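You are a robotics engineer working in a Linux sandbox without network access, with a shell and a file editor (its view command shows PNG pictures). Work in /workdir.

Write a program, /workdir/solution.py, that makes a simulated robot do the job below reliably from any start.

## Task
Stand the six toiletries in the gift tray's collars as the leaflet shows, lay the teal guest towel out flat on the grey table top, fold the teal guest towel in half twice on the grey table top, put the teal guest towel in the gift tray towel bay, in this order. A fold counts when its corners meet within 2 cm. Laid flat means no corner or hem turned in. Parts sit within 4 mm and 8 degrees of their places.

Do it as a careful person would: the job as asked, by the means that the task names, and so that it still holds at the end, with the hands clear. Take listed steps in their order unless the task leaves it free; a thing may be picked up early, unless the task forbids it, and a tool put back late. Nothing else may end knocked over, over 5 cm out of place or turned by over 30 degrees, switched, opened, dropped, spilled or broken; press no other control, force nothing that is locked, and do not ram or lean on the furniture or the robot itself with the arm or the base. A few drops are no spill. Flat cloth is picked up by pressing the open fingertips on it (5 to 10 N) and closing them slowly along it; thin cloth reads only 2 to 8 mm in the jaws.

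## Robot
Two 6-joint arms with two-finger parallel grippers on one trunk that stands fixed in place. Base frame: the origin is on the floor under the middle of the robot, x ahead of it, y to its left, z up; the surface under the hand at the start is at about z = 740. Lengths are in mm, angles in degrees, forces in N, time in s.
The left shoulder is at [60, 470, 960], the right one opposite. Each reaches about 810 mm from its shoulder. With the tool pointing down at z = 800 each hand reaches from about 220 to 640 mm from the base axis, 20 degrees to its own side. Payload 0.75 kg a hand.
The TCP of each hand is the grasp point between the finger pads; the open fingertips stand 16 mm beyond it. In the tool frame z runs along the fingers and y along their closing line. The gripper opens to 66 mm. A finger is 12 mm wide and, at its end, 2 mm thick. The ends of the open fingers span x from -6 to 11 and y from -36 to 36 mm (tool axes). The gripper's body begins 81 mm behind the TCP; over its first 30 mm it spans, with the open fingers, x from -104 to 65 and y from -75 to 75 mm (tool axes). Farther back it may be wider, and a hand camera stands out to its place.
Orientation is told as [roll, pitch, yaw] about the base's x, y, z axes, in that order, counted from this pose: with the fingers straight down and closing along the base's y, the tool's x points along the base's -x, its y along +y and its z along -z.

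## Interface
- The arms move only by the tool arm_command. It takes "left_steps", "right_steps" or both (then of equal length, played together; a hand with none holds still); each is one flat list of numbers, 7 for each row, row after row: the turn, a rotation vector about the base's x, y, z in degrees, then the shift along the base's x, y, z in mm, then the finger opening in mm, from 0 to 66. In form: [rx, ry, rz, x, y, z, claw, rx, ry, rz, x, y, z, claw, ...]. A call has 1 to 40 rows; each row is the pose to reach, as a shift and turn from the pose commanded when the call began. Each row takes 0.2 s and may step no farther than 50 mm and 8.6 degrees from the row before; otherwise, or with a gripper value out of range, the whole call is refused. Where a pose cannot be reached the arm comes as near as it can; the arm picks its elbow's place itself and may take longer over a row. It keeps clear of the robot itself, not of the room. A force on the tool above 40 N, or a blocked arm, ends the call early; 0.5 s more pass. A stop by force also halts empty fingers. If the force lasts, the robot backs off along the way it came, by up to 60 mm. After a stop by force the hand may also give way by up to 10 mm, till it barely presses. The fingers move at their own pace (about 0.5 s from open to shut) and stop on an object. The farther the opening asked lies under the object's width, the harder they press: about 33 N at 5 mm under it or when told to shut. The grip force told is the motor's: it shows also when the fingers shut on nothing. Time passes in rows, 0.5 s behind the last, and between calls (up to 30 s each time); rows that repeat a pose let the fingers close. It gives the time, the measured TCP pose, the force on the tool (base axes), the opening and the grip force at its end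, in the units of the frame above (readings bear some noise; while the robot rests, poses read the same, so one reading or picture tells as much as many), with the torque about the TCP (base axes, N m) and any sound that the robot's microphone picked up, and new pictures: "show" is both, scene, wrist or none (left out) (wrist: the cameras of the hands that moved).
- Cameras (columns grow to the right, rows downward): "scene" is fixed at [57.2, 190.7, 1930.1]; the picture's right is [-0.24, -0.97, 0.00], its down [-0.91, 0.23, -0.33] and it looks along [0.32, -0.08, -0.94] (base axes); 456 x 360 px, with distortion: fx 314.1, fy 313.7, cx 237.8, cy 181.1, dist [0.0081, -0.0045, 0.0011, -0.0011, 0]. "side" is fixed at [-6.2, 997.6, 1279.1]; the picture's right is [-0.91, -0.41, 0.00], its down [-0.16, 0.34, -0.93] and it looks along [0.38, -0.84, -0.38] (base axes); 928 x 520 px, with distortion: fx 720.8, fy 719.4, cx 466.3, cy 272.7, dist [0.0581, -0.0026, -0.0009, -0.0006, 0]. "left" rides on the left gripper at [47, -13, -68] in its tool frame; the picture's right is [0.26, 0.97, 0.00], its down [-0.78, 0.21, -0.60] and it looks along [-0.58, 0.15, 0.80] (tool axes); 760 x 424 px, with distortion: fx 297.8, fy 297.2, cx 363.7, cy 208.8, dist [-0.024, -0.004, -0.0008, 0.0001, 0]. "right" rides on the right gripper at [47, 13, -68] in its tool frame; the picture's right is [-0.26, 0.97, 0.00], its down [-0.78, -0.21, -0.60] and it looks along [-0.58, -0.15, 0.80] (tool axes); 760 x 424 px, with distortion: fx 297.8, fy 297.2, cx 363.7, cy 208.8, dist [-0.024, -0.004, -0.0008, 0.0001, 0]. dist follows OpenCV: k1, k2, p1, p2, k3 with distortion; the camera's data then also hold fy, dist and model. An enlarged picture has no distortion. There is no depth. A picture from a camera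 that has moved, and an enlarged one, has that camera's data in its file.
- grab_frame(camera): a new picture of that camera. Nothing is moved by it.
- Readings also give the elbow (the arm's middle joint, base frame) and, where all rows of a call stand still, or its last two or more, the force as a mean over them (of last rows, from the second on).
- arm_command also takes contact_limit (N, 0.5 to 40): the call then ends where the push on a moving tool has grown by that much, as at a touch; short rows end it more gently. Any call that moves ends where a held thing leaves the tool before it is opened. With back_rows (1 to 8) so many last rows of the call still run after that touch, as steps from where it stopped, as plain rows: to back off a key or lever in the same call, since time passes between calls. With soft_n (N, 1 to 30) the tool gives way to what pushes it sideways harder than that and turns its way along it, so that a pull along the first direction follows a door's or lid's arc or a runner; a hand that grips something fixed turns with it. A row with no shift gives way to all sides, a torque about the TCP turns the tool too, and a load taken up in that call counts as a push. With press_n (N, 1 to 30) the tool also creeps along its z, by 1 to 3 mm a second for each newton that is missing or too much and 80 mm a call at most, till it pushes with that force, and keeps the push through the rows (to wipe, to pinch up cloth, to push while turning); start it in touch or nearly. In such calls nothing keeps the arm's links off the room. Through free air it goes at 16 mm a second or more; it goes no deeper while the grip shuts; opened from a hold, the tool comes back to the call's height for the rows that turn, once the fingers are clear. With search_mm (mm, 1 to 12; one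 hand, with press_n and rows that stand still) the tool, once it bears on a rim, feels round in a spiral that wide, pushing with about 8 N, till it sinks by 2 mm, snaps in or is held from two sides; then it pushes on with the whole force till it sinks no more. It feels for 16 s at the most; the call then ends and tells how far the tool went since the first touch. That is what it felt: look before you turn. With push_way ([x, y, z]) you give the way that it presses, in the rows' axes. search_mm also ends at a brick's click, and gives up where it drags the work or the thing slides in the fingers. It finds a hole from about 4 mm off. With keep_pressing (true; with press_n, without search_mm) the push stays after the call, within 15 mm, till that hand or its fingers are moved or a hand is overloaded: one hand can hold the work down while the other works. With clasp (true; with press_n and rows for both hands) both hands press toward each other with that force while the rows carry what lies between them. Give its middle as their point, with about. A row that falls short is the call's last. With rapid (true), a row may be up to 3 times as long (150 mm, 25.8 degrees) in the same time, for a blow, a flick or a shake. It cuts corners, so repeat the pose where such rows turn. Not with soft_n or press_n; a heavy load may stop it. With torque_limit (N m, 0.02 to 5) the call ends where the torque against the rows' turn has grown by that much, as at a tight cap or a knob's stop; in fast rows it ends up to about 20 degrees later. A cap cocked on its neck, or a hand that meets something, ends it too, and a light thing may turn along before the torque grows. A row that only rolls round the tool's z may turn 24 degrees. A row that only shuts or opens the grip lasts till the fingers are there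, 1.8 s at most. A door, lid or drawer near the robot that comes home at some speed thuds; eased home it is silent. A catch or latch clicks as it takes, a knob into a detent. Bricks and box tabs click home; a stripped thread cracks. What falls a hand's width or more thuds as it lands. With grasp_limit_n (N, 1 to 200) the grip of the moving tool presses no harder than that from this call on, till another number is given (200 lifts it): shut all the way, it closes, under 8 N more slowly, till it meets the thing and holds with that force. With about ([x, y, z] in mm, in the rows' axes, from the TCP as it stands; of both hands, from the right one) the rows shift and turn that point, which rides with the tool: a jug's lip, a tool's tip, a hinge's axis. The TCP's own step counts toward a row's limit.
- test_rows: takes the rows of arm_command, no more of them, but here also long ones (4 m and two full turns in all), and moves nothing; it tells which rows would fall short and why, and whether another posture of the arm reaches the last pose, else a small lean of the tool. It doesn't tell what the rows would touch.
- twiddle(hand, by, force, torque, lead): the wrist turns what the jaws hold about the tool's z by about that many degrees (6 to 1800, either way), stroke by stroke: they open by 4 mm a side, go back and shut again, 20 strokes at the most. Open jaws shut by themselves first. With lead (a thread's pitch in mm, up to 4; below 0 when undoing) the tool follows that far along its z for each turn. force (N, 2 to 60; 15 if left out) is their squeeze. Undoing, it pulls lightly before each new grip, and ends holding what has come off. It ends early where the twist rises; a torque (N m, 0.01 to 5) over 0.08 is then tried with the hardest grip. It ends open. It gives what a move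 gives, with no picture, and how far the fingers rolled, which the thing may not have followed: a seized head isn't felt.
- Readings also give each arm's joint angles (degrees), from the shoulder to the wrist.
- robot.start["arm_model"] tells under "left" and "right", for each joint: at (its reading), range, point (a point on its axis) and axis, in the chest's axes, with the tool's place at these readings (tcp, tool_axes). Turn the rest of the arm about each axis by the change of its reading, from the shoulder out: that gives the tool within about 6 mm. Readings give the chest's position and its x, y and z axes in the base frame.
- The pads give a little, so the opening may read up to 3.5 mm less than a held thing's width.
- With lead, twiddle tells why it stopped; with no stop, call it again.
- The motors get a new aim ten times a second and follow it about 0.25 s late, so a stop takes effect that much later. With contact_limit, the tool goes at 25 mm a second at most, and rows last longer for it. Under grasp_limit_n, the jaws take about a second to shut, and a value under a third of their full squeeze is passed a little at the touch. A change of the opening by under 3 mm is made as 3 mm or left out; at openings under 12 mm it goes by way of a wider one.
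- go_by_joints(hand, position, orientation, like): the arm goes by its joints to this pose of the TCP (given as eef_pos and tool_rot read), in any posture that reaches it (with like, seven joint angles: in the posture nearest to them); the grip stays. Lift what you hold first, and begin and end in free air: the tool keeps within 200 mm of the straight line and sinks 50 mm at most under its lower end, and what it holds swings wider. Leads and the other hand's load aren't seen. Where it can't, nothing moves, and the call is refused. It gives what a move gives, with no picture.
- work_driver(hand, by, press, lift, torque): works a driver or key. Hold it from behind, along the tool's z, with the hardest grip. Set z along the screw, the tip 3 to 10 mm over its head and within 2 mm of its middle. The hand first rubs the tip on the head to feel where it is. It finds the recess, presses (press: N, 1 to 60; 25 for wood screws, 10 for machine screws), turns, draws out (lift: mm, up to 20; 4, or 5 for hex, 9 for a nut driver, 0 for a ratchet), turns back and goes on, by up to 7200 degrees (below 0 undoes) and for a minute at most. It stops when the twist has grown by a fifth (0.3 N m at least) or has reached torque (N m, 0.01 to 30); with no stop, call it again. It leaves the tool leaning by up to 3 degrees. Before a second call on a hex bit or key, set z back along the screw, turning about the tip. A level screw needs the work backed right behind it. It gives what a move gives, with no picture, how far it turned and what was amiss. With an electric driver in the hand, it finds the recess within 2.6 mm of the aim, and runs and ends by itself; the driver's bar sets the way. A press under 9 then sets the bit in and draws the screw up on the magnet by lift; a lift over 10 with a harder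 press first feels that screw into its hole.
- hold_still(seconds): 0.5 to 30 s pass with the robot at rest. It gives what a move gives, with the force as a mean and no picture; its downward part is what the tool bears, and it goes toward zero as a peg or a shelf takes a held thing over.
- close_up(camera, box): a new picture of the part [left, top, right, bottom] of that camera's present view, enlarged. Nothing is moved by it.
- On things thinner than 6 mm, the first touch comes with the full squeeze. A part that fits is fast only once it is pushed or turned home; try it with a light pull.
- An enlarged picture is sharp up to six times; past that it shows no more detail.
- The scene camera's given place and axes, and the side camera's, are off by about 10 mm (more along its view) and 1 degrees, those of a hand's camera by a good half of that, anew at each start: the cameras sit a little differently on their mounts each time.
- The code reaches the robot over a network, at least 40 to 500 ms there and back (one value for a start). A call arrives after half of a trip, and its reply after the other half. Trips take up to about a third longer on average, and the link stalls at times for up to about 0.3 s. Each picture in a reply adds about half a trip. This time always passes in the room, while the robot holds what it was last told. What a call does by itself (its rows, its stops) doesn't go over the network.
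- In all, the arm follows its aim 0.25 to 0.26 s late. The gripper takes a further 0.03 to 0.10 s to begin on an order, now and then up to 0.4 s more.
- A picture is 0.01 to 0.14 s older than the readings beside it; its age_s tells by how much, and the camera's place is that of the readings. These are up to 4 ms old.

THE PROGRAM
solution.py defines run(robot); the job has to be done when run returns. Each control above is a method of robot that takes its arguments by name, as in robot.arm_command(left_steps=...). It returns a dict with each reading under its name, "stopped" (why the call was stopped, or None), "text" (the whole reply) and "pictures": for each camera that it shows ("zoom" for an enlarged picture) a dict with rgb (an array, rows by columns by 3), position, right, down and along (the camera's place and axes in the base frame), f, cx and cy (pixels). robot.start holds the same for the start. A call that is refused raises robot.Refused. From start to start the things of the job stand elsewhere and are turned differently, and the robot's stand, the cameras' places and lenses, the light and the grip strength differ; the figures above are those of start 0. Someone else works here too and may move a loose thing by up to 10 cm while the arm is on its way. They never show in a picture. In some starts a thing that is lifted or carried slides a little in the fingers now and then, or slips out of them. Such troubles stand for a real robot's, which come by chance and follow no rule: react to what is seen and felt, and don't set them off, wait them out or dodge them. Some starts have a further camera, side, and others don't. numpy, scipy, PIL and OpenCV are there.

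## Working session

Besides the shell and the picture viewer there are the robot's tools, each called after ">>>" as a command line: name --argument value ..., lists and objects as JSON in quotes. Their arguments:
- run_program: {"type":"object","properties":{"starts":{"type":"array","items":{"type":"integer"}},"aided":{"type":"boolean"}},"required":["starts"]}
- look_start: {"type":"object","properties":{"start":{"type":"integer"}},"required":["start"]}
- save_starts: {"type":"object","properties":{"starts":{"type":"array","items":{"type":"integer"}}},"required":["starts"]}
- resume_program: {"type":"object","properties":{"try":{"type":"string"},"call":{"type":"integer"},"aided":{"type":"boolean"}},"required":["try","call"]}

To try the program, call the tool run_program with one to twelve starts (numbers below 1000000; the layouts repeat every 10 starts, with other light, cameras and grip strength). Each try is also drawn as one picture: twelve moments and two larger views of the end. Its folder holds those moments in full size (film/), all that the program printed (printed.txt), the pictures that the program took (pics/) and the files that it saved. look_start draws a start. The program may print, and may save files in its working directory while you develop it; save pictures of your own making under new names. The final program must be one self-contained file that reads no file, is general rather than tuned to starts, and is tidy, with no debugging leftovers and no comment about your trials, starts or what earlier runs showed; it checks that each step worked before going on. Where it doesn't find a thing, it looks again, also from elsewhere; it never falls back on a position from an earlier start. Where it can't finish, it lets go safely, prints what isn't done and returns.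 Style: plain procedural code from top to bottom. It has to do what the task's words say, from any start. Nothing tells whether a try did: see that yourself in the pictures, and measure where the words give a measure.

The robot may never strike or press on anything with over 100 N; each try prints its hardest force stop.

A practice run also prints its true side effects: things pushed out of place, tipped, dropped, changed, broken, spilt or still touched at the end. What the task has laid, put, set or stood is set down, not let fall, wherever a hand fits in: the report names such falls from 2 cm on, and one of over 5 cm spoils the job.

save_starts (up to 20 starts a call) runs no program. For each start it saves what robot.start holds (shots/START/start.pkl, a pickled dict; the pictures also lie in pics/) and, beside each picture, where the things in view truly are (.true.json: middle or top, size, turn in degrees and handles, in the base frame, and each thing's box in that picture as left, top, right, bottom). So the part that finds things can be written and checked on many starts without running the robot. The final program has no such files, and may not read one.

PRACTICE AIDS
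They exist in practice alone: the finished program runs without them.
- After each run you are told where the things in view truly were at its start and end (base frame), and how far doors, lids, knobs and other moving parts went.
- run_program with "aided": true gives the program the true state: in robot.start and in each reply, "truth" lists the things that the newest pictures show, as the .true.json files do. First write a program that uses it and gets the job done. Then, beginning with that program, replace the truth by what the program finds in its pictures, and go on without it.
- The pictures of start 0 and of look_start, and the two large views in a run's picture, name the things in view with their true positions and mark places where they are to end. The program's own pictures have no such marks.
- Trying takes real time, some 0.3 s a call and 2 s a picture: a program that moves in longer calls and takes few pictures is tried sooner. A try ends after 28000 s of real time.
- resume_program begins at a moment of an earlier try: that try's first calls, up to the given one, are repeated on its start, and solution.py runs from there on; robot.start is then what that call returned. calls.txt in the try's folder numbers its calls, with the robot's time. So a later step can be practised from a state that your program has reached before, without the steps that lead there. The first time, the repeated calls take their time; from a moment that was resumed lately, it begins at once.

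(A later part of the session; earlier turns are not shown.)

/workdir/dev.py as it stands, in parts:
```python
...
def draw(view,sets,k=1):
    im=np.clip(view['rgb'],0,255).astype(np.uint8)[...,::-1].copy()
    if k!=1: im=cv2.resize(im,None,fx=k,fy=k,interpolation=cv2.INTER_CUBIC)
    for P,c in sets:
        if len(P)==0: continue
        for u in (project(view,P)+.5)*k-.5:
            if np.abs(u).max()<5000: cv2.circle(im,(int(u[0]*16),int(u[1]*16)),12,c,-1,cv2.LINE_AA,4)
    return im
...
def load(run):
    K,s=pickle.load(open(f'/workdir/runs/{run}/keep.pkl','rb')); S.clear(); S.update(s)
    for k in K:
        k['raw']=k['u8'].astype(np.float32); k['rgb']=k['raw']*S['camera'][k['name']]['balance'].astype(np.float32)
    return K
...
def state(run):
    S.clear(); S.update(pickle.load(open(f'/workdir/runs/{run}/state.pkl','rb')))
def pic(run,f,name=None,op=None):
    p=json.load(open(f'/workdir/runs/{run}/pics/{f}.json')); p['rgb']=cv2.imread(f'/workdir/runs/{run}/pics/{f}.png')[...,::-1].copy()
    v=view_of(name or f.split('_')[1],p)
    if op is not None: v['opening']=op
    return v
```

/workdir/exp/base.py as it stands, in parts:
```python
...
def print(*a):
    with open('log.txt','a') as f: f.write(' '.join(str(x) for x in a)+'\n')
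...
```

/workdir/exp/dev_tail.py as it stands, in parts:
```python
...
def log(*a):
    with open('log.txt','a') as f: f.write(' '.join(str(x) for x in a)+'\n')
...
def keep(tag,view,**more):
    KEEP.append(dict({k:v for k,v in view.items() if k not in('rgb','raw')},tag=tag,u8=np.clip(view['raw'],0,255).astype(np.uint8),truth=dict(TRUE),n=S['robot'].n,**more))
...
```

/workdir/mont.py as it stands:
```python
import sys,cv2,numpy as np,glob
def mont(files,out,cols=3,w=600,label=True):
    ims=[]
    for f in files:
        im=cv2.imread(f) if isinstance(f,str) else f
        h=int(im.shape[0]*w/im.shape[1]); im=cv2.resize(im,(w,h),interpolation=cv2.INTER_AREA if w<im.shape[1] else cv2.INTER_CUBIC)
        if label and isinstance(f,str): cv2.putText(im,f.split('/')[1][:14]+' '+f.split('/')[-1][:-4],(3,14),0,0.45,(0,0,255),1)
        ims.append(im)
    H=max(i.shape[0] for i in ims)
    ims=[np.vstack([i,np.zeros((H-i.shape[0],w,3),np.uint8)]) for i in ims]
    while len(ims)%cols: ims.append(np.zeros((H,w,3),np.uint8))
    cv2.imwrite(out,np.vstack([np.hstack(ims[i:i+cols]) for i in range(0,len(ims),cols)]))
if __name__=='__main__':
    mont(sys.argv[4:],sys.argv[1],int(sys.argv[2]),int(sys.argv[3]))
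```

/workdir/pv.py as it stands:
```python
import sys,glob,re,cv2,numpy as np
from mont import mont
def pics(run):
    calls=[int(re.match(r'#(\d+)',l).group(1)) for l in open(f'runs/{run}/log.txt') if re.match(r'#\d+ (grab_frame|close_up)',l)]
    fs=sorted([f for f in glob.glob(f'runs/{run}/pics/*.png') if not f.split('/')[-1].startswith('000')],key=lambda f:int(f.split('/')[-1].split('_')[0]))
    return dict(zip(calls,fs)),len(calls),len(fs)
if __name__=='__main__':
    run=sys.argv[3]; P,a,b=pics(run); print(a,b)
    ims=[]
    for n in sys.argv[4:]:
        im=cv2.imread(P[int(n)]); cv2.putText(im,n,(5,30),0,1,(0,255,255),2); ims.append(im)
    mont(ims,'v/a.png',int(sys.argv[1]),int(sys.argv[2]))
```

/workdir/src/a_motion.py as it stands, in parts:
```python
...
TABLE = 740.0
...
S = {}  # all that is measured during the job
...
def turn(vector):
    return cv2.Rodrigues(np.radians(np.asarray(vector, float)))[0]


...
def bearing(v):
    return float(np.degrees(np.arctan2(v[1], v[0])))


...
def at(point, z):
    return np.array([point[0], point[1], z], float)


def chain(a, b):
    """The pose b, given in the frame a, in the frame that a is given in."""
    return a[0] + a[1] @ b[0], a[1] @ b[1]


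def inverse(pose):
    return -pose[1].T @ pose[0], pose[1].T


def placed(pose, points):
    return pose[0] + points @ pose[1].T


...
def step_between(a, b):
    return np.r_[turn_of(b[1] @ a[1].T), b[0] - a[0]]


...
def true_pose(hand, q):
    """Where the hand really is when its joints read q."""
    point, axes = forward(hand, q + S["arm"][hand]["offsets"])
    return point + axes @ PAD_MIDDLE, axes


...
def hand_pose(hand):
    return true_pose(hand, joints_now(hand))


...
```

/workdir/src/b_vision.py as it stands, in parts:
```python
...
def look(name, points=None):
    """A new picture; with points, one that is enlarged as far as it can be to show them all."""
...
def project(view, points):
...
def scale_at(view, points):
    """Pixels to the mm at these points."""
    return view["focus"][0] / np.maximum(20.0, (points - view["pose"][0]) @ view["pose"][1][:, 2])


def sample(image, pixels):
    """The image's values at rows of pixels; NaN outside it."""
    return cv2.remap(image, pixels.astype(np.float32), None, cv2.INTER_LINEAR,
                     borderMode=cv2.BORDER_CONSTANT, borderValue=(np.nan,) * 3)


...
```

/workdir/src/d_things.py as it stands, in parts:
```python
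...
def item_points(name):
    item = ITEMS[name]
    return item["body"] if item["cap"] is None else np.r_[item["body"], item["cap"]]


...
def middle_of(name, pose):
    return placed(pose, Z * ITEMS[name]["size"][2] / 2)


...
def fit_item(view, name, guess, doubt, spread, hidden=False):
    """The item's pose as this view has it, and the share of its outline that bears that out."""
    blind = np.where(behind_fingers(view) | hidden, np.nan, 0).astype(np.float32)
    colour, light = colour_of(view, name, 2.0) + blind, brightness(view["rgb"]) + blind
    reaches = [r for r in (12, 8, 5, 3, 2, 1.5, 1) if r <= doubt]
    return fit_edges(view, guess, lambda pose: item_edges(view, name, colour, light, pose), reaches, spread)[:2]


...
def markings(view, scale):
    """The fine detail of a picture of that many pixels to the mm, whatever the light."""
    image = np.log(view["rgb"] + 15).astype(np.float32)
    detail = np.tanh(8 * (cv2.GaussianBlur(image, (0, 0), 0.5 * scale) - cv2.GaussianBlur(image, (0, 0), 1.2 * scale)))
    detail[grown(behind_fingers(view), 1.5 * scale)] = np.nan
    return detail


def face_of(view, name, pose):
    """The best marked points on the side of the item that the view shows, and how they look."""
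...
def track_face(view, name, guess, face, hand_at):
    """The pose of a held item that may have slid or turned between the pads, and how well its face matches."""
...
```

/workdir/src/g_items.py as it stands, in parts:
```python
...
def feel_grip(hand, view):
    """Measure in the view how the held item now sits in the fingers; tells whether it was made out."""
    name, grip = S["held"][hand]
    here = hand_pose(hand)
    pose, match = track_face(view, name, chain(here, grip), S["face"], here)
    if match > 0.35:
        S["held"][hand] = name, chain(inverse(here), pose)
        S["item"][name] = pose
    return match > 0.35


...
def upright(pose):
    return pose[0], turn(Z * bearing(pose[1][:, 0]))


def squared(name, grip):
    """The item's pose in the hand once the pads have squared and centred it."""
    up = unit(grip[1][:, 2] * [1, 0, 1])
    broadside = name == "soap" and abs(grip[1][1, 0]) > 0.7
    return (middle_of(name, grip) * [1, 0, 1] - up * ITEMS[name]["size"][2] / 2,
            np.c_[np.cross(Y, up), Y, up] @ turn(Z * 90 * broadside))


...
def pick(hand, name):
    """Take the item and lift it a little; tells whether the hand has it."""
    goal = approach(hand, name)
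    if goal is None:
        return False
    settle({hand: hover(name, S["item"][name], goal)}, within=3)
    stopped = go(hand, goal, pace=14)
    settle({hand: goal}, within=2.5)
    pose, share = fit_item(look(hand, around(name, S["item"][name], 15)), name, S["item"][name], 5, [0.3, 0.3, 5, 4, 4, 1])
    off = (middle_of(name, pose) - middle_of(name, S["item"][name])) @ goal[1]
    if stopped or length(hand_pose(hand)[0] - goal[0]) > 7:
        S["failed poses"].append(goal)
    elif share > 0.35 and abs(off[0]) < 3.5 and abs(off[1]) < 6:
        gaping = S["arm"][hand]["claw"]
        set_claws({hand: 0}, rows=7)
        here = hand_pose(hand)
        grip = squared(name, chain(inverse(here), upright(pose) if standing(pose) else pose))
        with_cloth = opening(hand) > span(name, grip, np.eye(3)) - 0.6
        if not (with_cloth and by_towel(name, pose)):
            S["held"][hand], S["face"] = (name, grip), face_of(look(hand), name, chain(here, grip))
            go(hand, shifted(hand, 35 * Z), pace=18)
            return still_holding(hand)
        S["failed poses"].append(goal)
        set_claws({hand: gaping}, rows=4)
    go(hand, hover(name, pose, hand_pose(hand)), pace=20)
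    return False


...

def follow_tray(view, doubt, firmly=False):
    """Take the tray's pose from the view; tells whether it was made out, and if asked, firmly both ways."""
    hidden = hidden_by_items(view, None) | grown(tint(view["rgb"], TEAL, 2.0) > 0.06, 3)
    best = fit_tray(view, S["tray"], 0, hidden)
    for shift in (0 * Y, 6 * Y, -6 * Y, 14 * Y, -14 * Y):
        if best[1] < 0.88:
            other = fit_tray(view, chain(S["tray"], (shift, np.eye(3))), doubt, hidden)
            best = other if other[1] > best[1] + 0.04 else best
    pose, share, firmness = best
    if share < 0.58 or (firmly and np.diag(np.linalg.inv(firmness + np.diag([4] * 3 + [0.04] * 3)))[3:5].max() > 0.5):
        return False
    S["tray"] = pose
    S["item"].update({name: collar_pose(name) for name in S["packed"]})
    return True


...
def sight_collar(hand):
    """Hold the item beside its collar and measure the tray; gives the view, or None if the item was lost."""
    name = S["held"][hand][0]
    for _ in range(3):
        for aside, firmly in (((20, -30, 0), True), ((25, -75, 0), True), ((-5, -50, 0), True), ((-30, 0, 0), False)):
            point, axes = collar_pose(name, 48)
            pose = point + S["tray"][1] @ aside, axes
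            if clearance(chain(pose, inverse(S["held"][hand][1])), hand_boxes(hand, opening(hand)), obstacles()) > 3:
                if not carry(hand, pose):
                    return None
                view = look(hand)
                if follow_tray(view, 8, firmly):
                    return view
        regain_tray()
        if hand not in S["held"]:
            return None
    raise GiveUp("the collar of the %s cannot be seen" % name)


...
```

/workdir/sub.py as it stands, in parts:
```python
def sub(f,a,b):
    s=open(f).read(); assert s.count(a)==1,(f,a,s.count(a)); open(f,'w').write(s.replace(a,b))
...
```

View /workdir/v/a.png

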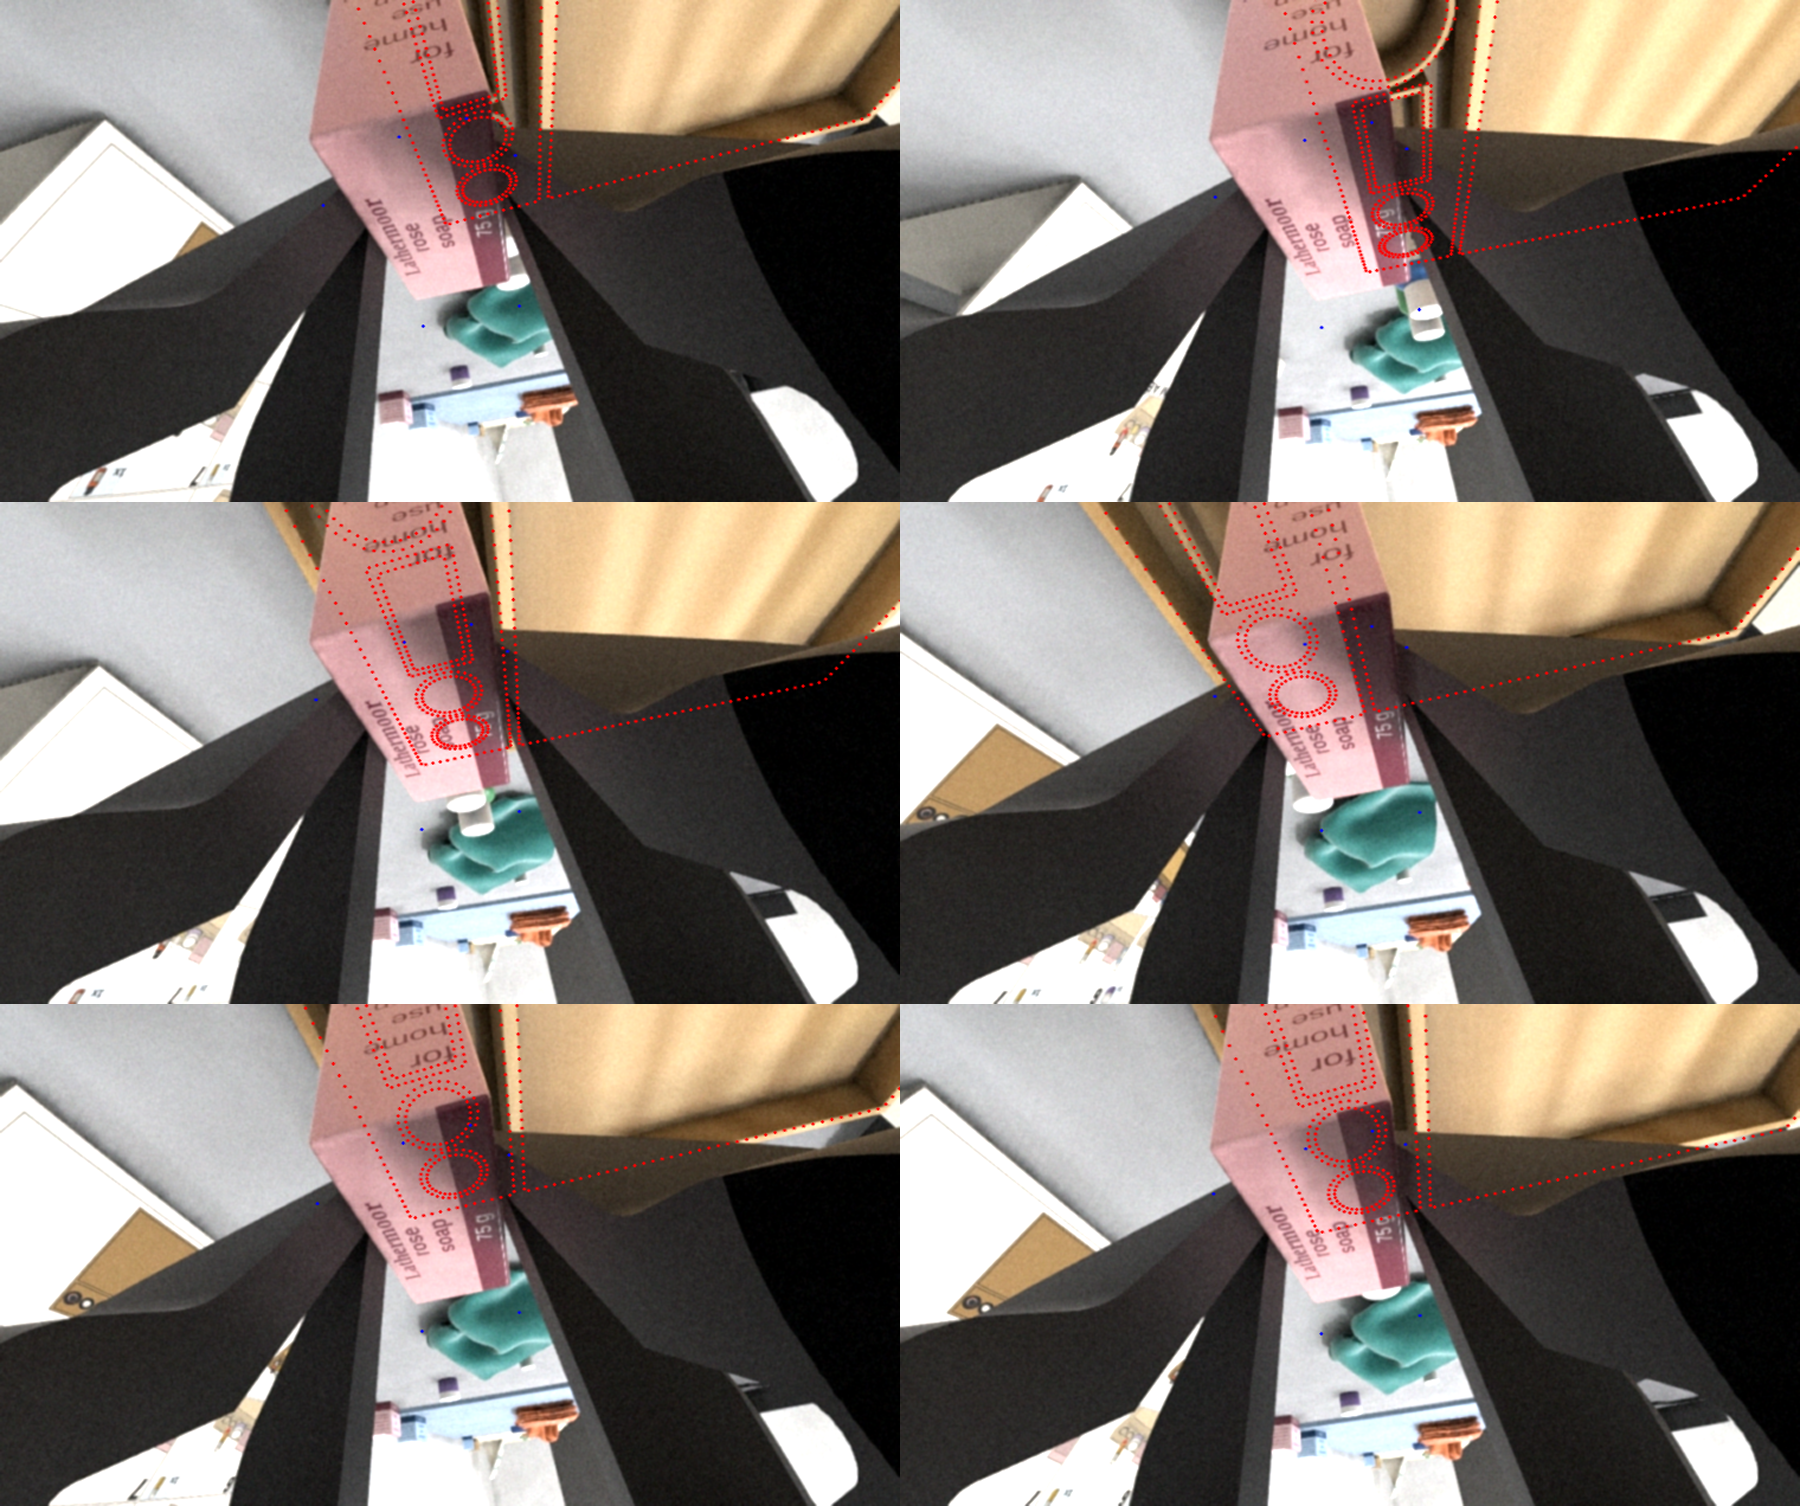

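```bash
cd /workdir && cat > t47.py <<'EOF'
exec(open('dev.py').read())
from pv import pics
run='051_start2'; state(run); P,_,_=pics(run)
def V(n,op): return pic(run,P[n].split('/')[-1][:-4],'right',op)
v=V(180,50.3); here=true_pose('right',v['q']); print(here[0],bearing(-here[1][:,0]))
g=(at(here[0],TABLE),turn(Z*bearing(-here[1][:,0])))
for d in (8,5): g,sh=fit_item(v,'soap',g,d,[0.3,0.3,5,4,4,1]); print(g[0],sh)
v=V(182,23); here=true_pose('right',v['q']); grip=squared('soap',chain(inverse(here),upright(g)))
face=face_of(v,'soap',chain(here,grip)); ims=[draw(v,[(placed(chain(here,grip),face[0]),(0,255,255)),(placed(chain(here,grip),item_points('soap')),(255,0,0))])]
for n in (185,191,193,209,211,259,274,276):
    v=V(n,23); here=true_pose('right',v['q']); guess=chain(here,grip)
    image=markings(v,float(scale_at(v,middle_of('soap',guess)))); looks=face[1]
    ups=np.arange(-24,25,2.); now=np.nan_to_num(sample(image,project(v,np.array([placed((guess[0]+u*Z,guess[1]),face[0]) for u in ups]))))
    m=(now*looks).sum((1,2))/np.sqrt(np.square(now).sum((1,2))*np.square(looks).sum()+1e-9)
    p,mm=track_face(v,'soap',guess,face,here); print(n,step_between(guess,p),round(mm,2),(m*100).astype(int).tolist())
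    if n in(191,193,276): ims.append(draw(v,[(placed(p,face[0]),(0,255,255)),(placed(p,item_points('soap')),(255,0,0))]))
mont(ims,'v/a.png',2,800)
EOF
python3 t47.py
```

```text
[341.43  49.65 787.86] 59.8519725531574
[340.47  46.99 740.58] 1.0
[340.48  47.09 740.57] 1.0
185 [ 0.5  -0.   -0.01  0.    0.21 -2.74] 0.92 [43, 42, 38, 45, 43, 39, 46, 42, 29, 30, 72, 65, 31, 22, 35, 22, 12, 18, 3, -2, -5, 18, -4, -4, 3]
191 [ 0.5   0.01 -0.   -0.    0.21 -2.76] 0.93 [10, 8, 21, 30, 23, 23, 44, 35, 19, 27, 77, 63, 31, 19, 33, 14, 2, 13, 4, -3, -6, 10, -7, 7, -3]
193 [ 0.5   0.   -0.   -0.    0.21 -2.75] 0.93 [18, 14, 22, 33, 30, 25, 46, 38, 22, 27, 75, 64, 31, 23, 36, 23, 6, 12, 5, -5, -4, 6, 8, 0, -2]
209 [-0.5  -0.01  0.    0.01 -0.71 -2.48] 0.93 [13, 10, 20, 28, 25, 21, 42, 35, 23, 25, 58, 79, 33, 16, 30, 21, 6, 10, 4, 6, -7, 6, -5, 10, -3]
211 [ 0.    0.    0.    0.    0.   -2.75] 0.92 [3, 9, 18, 26, 18, 22, 45, 32, 20, 24, 60, 78, 30, 20, 27, 29, 2, 1, 14, 0, 4, -10, 1, 12, -2]
259 [ 0.   0.   0.   0.   0.  -2.5] 0.93 [20, 18, 23, 33, 30, 25, 42, 39, 27, 25, 55, 83, 32, 23, 30, 34, 9, 3, 21, -3, -5, 0, 0, 9, -2]
274 [ 0.   0.   0.   0.   0.  -2.5] 0.93 [13, 14, 17, 30, 27, 24, 39, 38, 26, 25, 53, 83, 32, 23, 29, 30, 10, -1, 21, -2, -5, 0, -1, 11, -3]
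276 [ 0.   0.   0.   0.   0.  -2.5] 0.93 [17, 18, 17, 30, 30, 26, 38, 40, 29, 24, 52, 84, 33, 18, 31, 31, 8, 6, 7, -9, 4, 0, 12, -6, 0]
```

View /workdir/v/a.png

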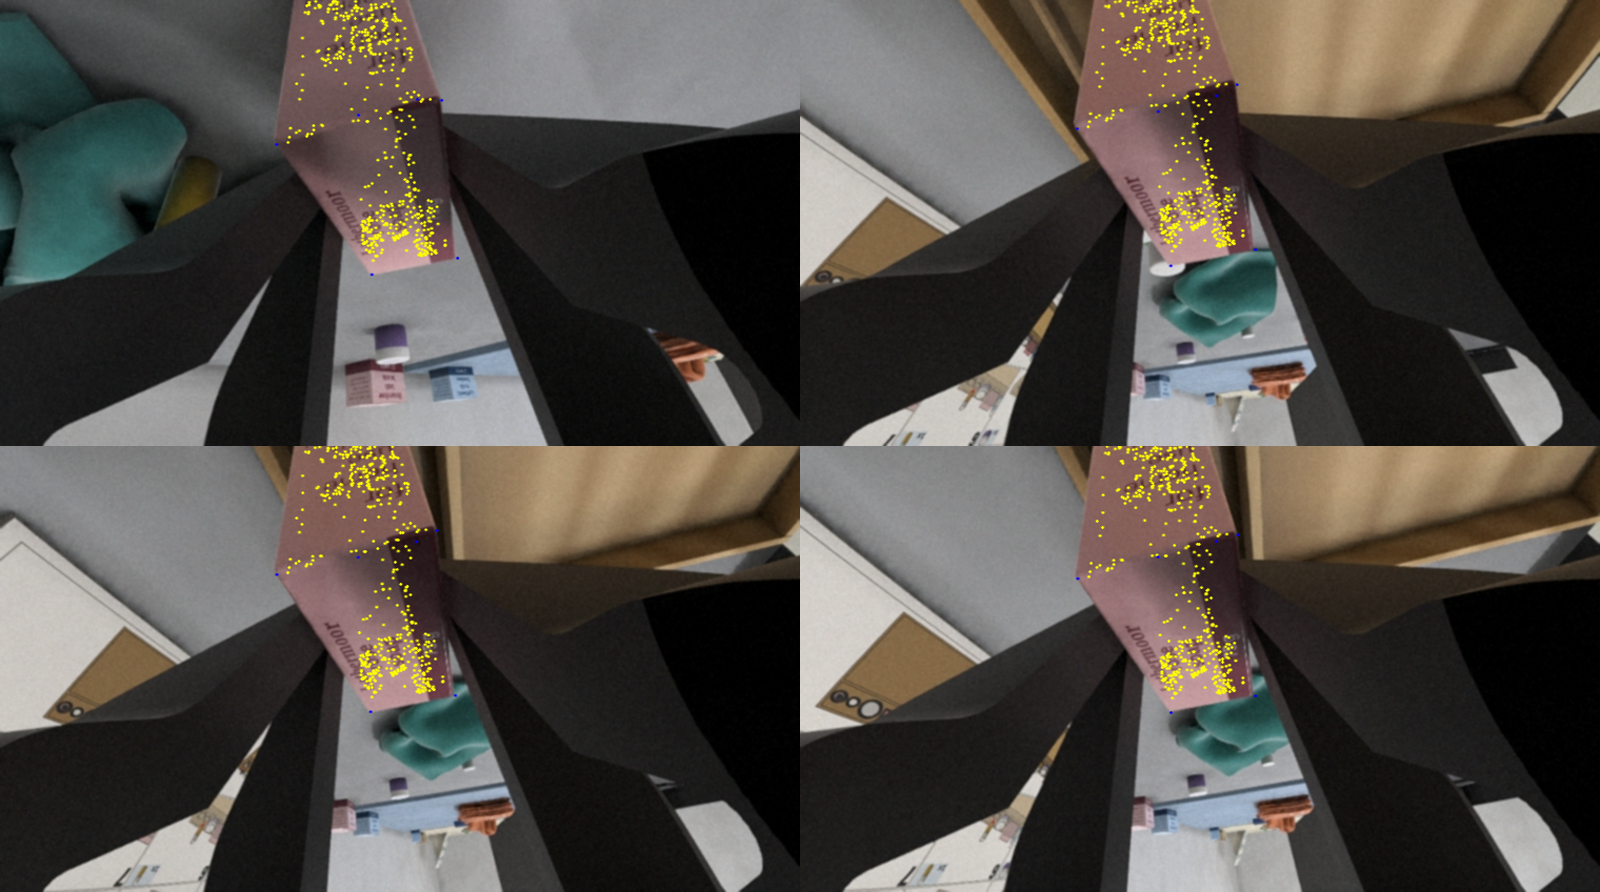

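```bash
cd /workdir && cat > t48.py <<'EOF'
exec(open('dev.py').read())
from pv import pics
import re
run='051_start2'; state(run); P,_,_=pics(run)
L=open(f'runs/{run}/log.txt').read().splitlines()
for i,l in enumerate(L):
    m=re.match(r'#(\d+) grab_frame right',l)
    if m and 175<int(m.group(1))<280:
        n=int(m.group(1)); v=pic(run,P[n].split('/')[-1][:-4],'right',23)
        p=np.array(re.search(r'n=\d+ \[(.*?)\]',L[i-1]).group(1).split(),float)
        print(n,true_pose('right',v['q'])[0]-p,end=' | ')
EOF
python3 t48.py
```

```text
176 [-0.17  1.03  0.37] | 180 [-0.97  0.15  0.06] | 182 [-0.57 -0.17  0.18] | 185 [-0.92 -0.45  0.14] | 187 [-0.88 -0.55  0.28] | 189 [-1.36 -0.41 -0.14] | 191 [-1.45 -0.64  0.5 ] | 193 [-0.4  -0.15  0.22] | 203 [-1.37 -0.57  0.21] | 205 [-1.05 -0.47  0.25] | 207 [-1.47 -0.47  0.29] | 209 [-1.27 -0.45  0.75] | 211 [-0.71 -0.5   0.48] | 213 [-0.89  0.01  0.72] | 215 [-1.09 -0.34  0.49] | 217 [-1.41 -0.46  0.41] | 219 [-1.04 -0.48  0.47] | 221 [-0.87 -0.56  0.16] | 237 [-1.25 -0.14  0.47] | 239 [-1.04 -0.41  0.73] | 241 [-1.13 -0.63  0.37] | 243 [-1.16 -0.47  0.02] | 245 [-0.68 -0.27  0.17] | 253 [-0.95 -0.39  0.71] | 255 [-0.93 -0.26  0.45] | 257 [-1.65 -0.02  0.21] | 259 [-1.29 -0.36  0.37] | 261 [-0.81 -0.33  0.48] | 268 [-1.01 -0.33  0.41] | 270 [-0.7  -0.27  0.56] | 272 [-1.54 -0.09  0.5 ] | 274 [-1.52 -0.42  0.41] | 276 [-1.07 -0.62  0.39] | 
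```

```bash
cd /workdir && cat sub.py && cat > /tmp/p1.py <<'EOF'
from sub import *
f='src/g_items.py'
sub(f,'''    name, grip = S["held"][hand]
    here = hand_pose(hand)
    pose, match = track_face(view, name, chain(here, grip), S["face"], here)
''','''    (name, grip), (face, hand_in_view) = S["held"][hand], S["face"]
    here = chain(view["pose"], hand_in_view)
    pose, match = track_face(view, name, chain(here, grip), face, here)
''')
sub(f,'''            S["held"][hand], S["face"] = (name, grip), face_of(look(hand), name, chain(here, grip))
''','''            view, S["held"][hand] = look(hand), (name, grip)
            S["face"] = face_of(view, name, chain(here, grip)), chain(inverse(view["pose"]), here)
''')
sub(f,'''def follow_tray(view, doubt, firmly=False):''','''def firm(firmness):
    """Whether a fit fixes the tray both along the table's x and along its y."""
    return np.diag(np.linalg.inv(firmness + np.diag([4] * 3 + [0.04] * 3)))[3:5].max() < 0.9


def follow_tray(view, doubt, firmly=False):''')
sub(f,'''            best = other if other[1] > best[1] + 0.04 else best
''','''            best = other if other[1] > best[1] + 0.04 and (firm(other[2]) or not shift.any()) else best
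''')
sub(f,'''    if share < 0.58 or (firmly and np.diag(np.linalg.inv(firmness + np.diag([4] * 3 + [0.04] * 3)))[3:5].max() > 0.5):''','''    if share < 0.58 or (firmly and not firm(firmness)):''')
sub(f,'''        for aside, firmly in (((20, -30, 0), True), ((25, -75, 0), True), ((-5, -50, 0), True), ((-30, 0, 0), False)):''',
'''        for aside, firmly in (((20, -30, 0), True), ((35, -75, 0), True), ((-5, -50, 0), True), ((-45, -60, 20), True),
                              ((-30, 0, 0), False)):''')
EOF
PYTHONPATH=. python3 /tmp/p1.py && grep -n '"face"' -r src exp/dev_tail.py | cut -c1-160
```

```text
def sub(f,a,b):
    s=open(f).read(); assert s.count(a)==1,(f,a,s.count(a)); open(f,'w').write(s.replace(a,b))
def cut(f,a,z,b):
    s=open(f).read(); i=s.index(a); j=s.index(z,i+1) if z else len(s); open(f,'w').write(s[:i]+b+s[j:])
src/g_items.py:102:    (name, grip), (face, hand_in_view) = S["held"][hand], S["face"]
src/g_items.py:176:            S["face"] = face_of(view, name, chain(here, grip)), chain(inverse(view["pose"]), here)
```

```bash
cd /workdir && python3 - <<'EOF'
import pickle
K,s=pickle.load(open('runs/051_start7/keep.pkl','rb'))
for k in K[::-1]:
    if 'truth' in k: print(k['tag'],k['truth']['teal guest towel']); break
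EOF
grep -h "RES[0-3]" runs/051_start*/log.txt | cut -c1-150 | grep -v RES0 | head -90
```

```text
bayall {'name': 'teal guest towel', 'centre': [372.0, -362.0, 762.0], 'corners': [[297.0, -438.0, 760.0], [423.0, -458.0, 754.0], [452.0, -282.0, 755.0], [301.0, -282.0, 769.0]], 'top_z': 793.0, 'own_corners': [[296.0, -424.0, 766.0], [297.0, -438.0, 760.0], [298.0, -437.0, 754.0], [304.0, -438.0, 749.0]], 'lies_open': 0.24}
RES1 0.0 [10. -2.] [8. 2.] [357, 146, 356, 145]
RES2 18.0 [8. 2.] [15.  1.] [ 1. 13.] [178, 155, 171, 150]
RES1 -7.0 [ -6. -26.] [-2.  5.] [354, 139, 356, 139]
RES2 32.0 [-1.  5.] [-7. 31.] [-1. 17.] [173, 147, 168, 159]
RES3 True 51.0 [-17.  19.] [-21.  46.] [-20.  28.] [317.0, -418.0, 762.0] [359.0, -409.0, 755.0]
RES1 0.0 [9. 0.] [5. 4.] [356, 144, 353, 146]
RES2 22.0 [4. 4.] [16.  3.] [ 1. 19.] [177, 149, 170, 150]
RES1 0.0 [ 8. -2.] [-10.   9.] None
RES1 -7.0 [  3. -11.] [28. -5.] [351, 153, 358, 144]
RES2 28.0 [28. -5.] [15.  7.] [ 8. 11.] [171, 157, 175, 160]
RES3 True 25.0 [22. -5.] [11.  9.] [ 4. 12.] [366.0, -268.0, 761.0] [409.0, -259.0, 755.0]
RES1 -7.0 [ 7. -8.] [18. -4.] [357, 153, 355, 144]
RES2 39.0 [17. -4.] [-4. 12.] [-15.  19.] [164, 160, 164, 157]
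RES1 0.0 [ -3. -13.] [9. 4.] [355, 150, 356, 148]
RES2 21.0 [9. 3.] [-6. 17.] [-4. 18.] [177, 155, 164, 158]
RES3 True 24.0 [  1. -14.] [-15.  -6.] [-18.   0.] [333.0, -321.0, 764.0] [364.0, -309.0, 755.0]
RES1 -7.0 [ -3. -11.] [-5. -3.] [356, 141, 351, 133]
RES2 15.0 [-5. -3.] [-5.  2.] [-5. 12.] [181, 141, 168, 146]
RES1 0.0 [ 3. -4.] [13. -1.] [355, 137, 351, 135]
RES2 36.0 [14. -1.] [10.  7.] [-8. 27.] None
RES1 -7.0 [ -8. -14.] [ 1. -5.] [363, 135, 352, 138]
RES2 17.0 [-1. -6.] [-10.   8.] [-3.  9.] None
RES1 -7.0 [ 0. -8.] [-9. -1.] [356, 140, 352, 134]
RES2 15.0 [-8. -1.] [-6.  2.] [-11.  10.] [177, 143, 156, 143]
RES3 True 21.0 [-10.  -6.] [-13.  -1.] [-18.  11.] [314.0, -428.0, 763.0] [365.0, -410.0, 755.0]
RES1 0.0 [-4. -2.] [9. 5.] [357, 151, 358, 144]
RES2 13.0 [9. 5.] [-3.  0.] [-2. 12.] [178, 155, 162, 156]
RES1 0.0 [16. -6.] [ 7. 11.] [352, 142, 354, 148]
RES2 21.0 [8. 9.] [20.  5.] [ 3. 17.] [176, 152, 172, 163]
RES1 -7.0 [ 4. -5.] [5. 4.] [354, 145, 354, 143]
RES2 30.0 [5. 3.] [29. -8.] [23.  6.] [169, 168, 156, 149]
RES3 True 37.0 [-5. 17.] [28.  0.] [17. 15.] [429.0, -328.0, 763.0] [464.0, -309.0, 755.0]
RES1 0.0 [16. -6.] [13.  1.] [357, 145, 353, 151]
RES2 24.0 [13.  2.] [13. -5.] [-4. 12.] [182, 152, 173, 163]
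RES1 -7.0 [ 255. -122.] [60.  6.] None
RES1 0.0 [7. 3.] [-25.   4.] [356, 149, 351, 146]
RES2 40.0 [-25.   4.] [-24.   0.] [-34.  21.] [178, 160, 166, 151]
RES1 0.0 [ 1. -6.] [-4.  3.] [353, 146, 352, 140]
RES2 14.0 [-4.  3.] [-1.  3.] [-5. 13.] [177, 150, 171, 152]
RES3 True 16.0 [-6.  1.] [-7.  0.] [-8. 14.] [372.0, -362.0, 762.0] [414.0, -359.0, 755.0]
RES1 -7.0 [-21. -11.] [-40.  -4.] None
RES1 -7.0 [  1. -13.] [17.  1.] [355, 146, 355, 137]
RES2 40.0 [17.  2.] [-8. 19.] [-16.  24.] None
RES1 -7.0 [ -4. -17.] [ 6. -7.] [363, 147, 352, 144]
RES2 26.0 [ 7. -6.] [-9. 14.] [-7. 10.] None
RES1 0.0 [7. 2.] [5. 9.] [355, 140, 348, 147]
RES2 37.0 [5. 9.] [12.  8.] [-3. 37.] [186, 136, 168, 158]
RES3 True 247.0 [-10.   0.] [ 4. -5.] [132. 202.] [372.0, -444.0, 763.0] [412.0, -460.0, 755.0]
```

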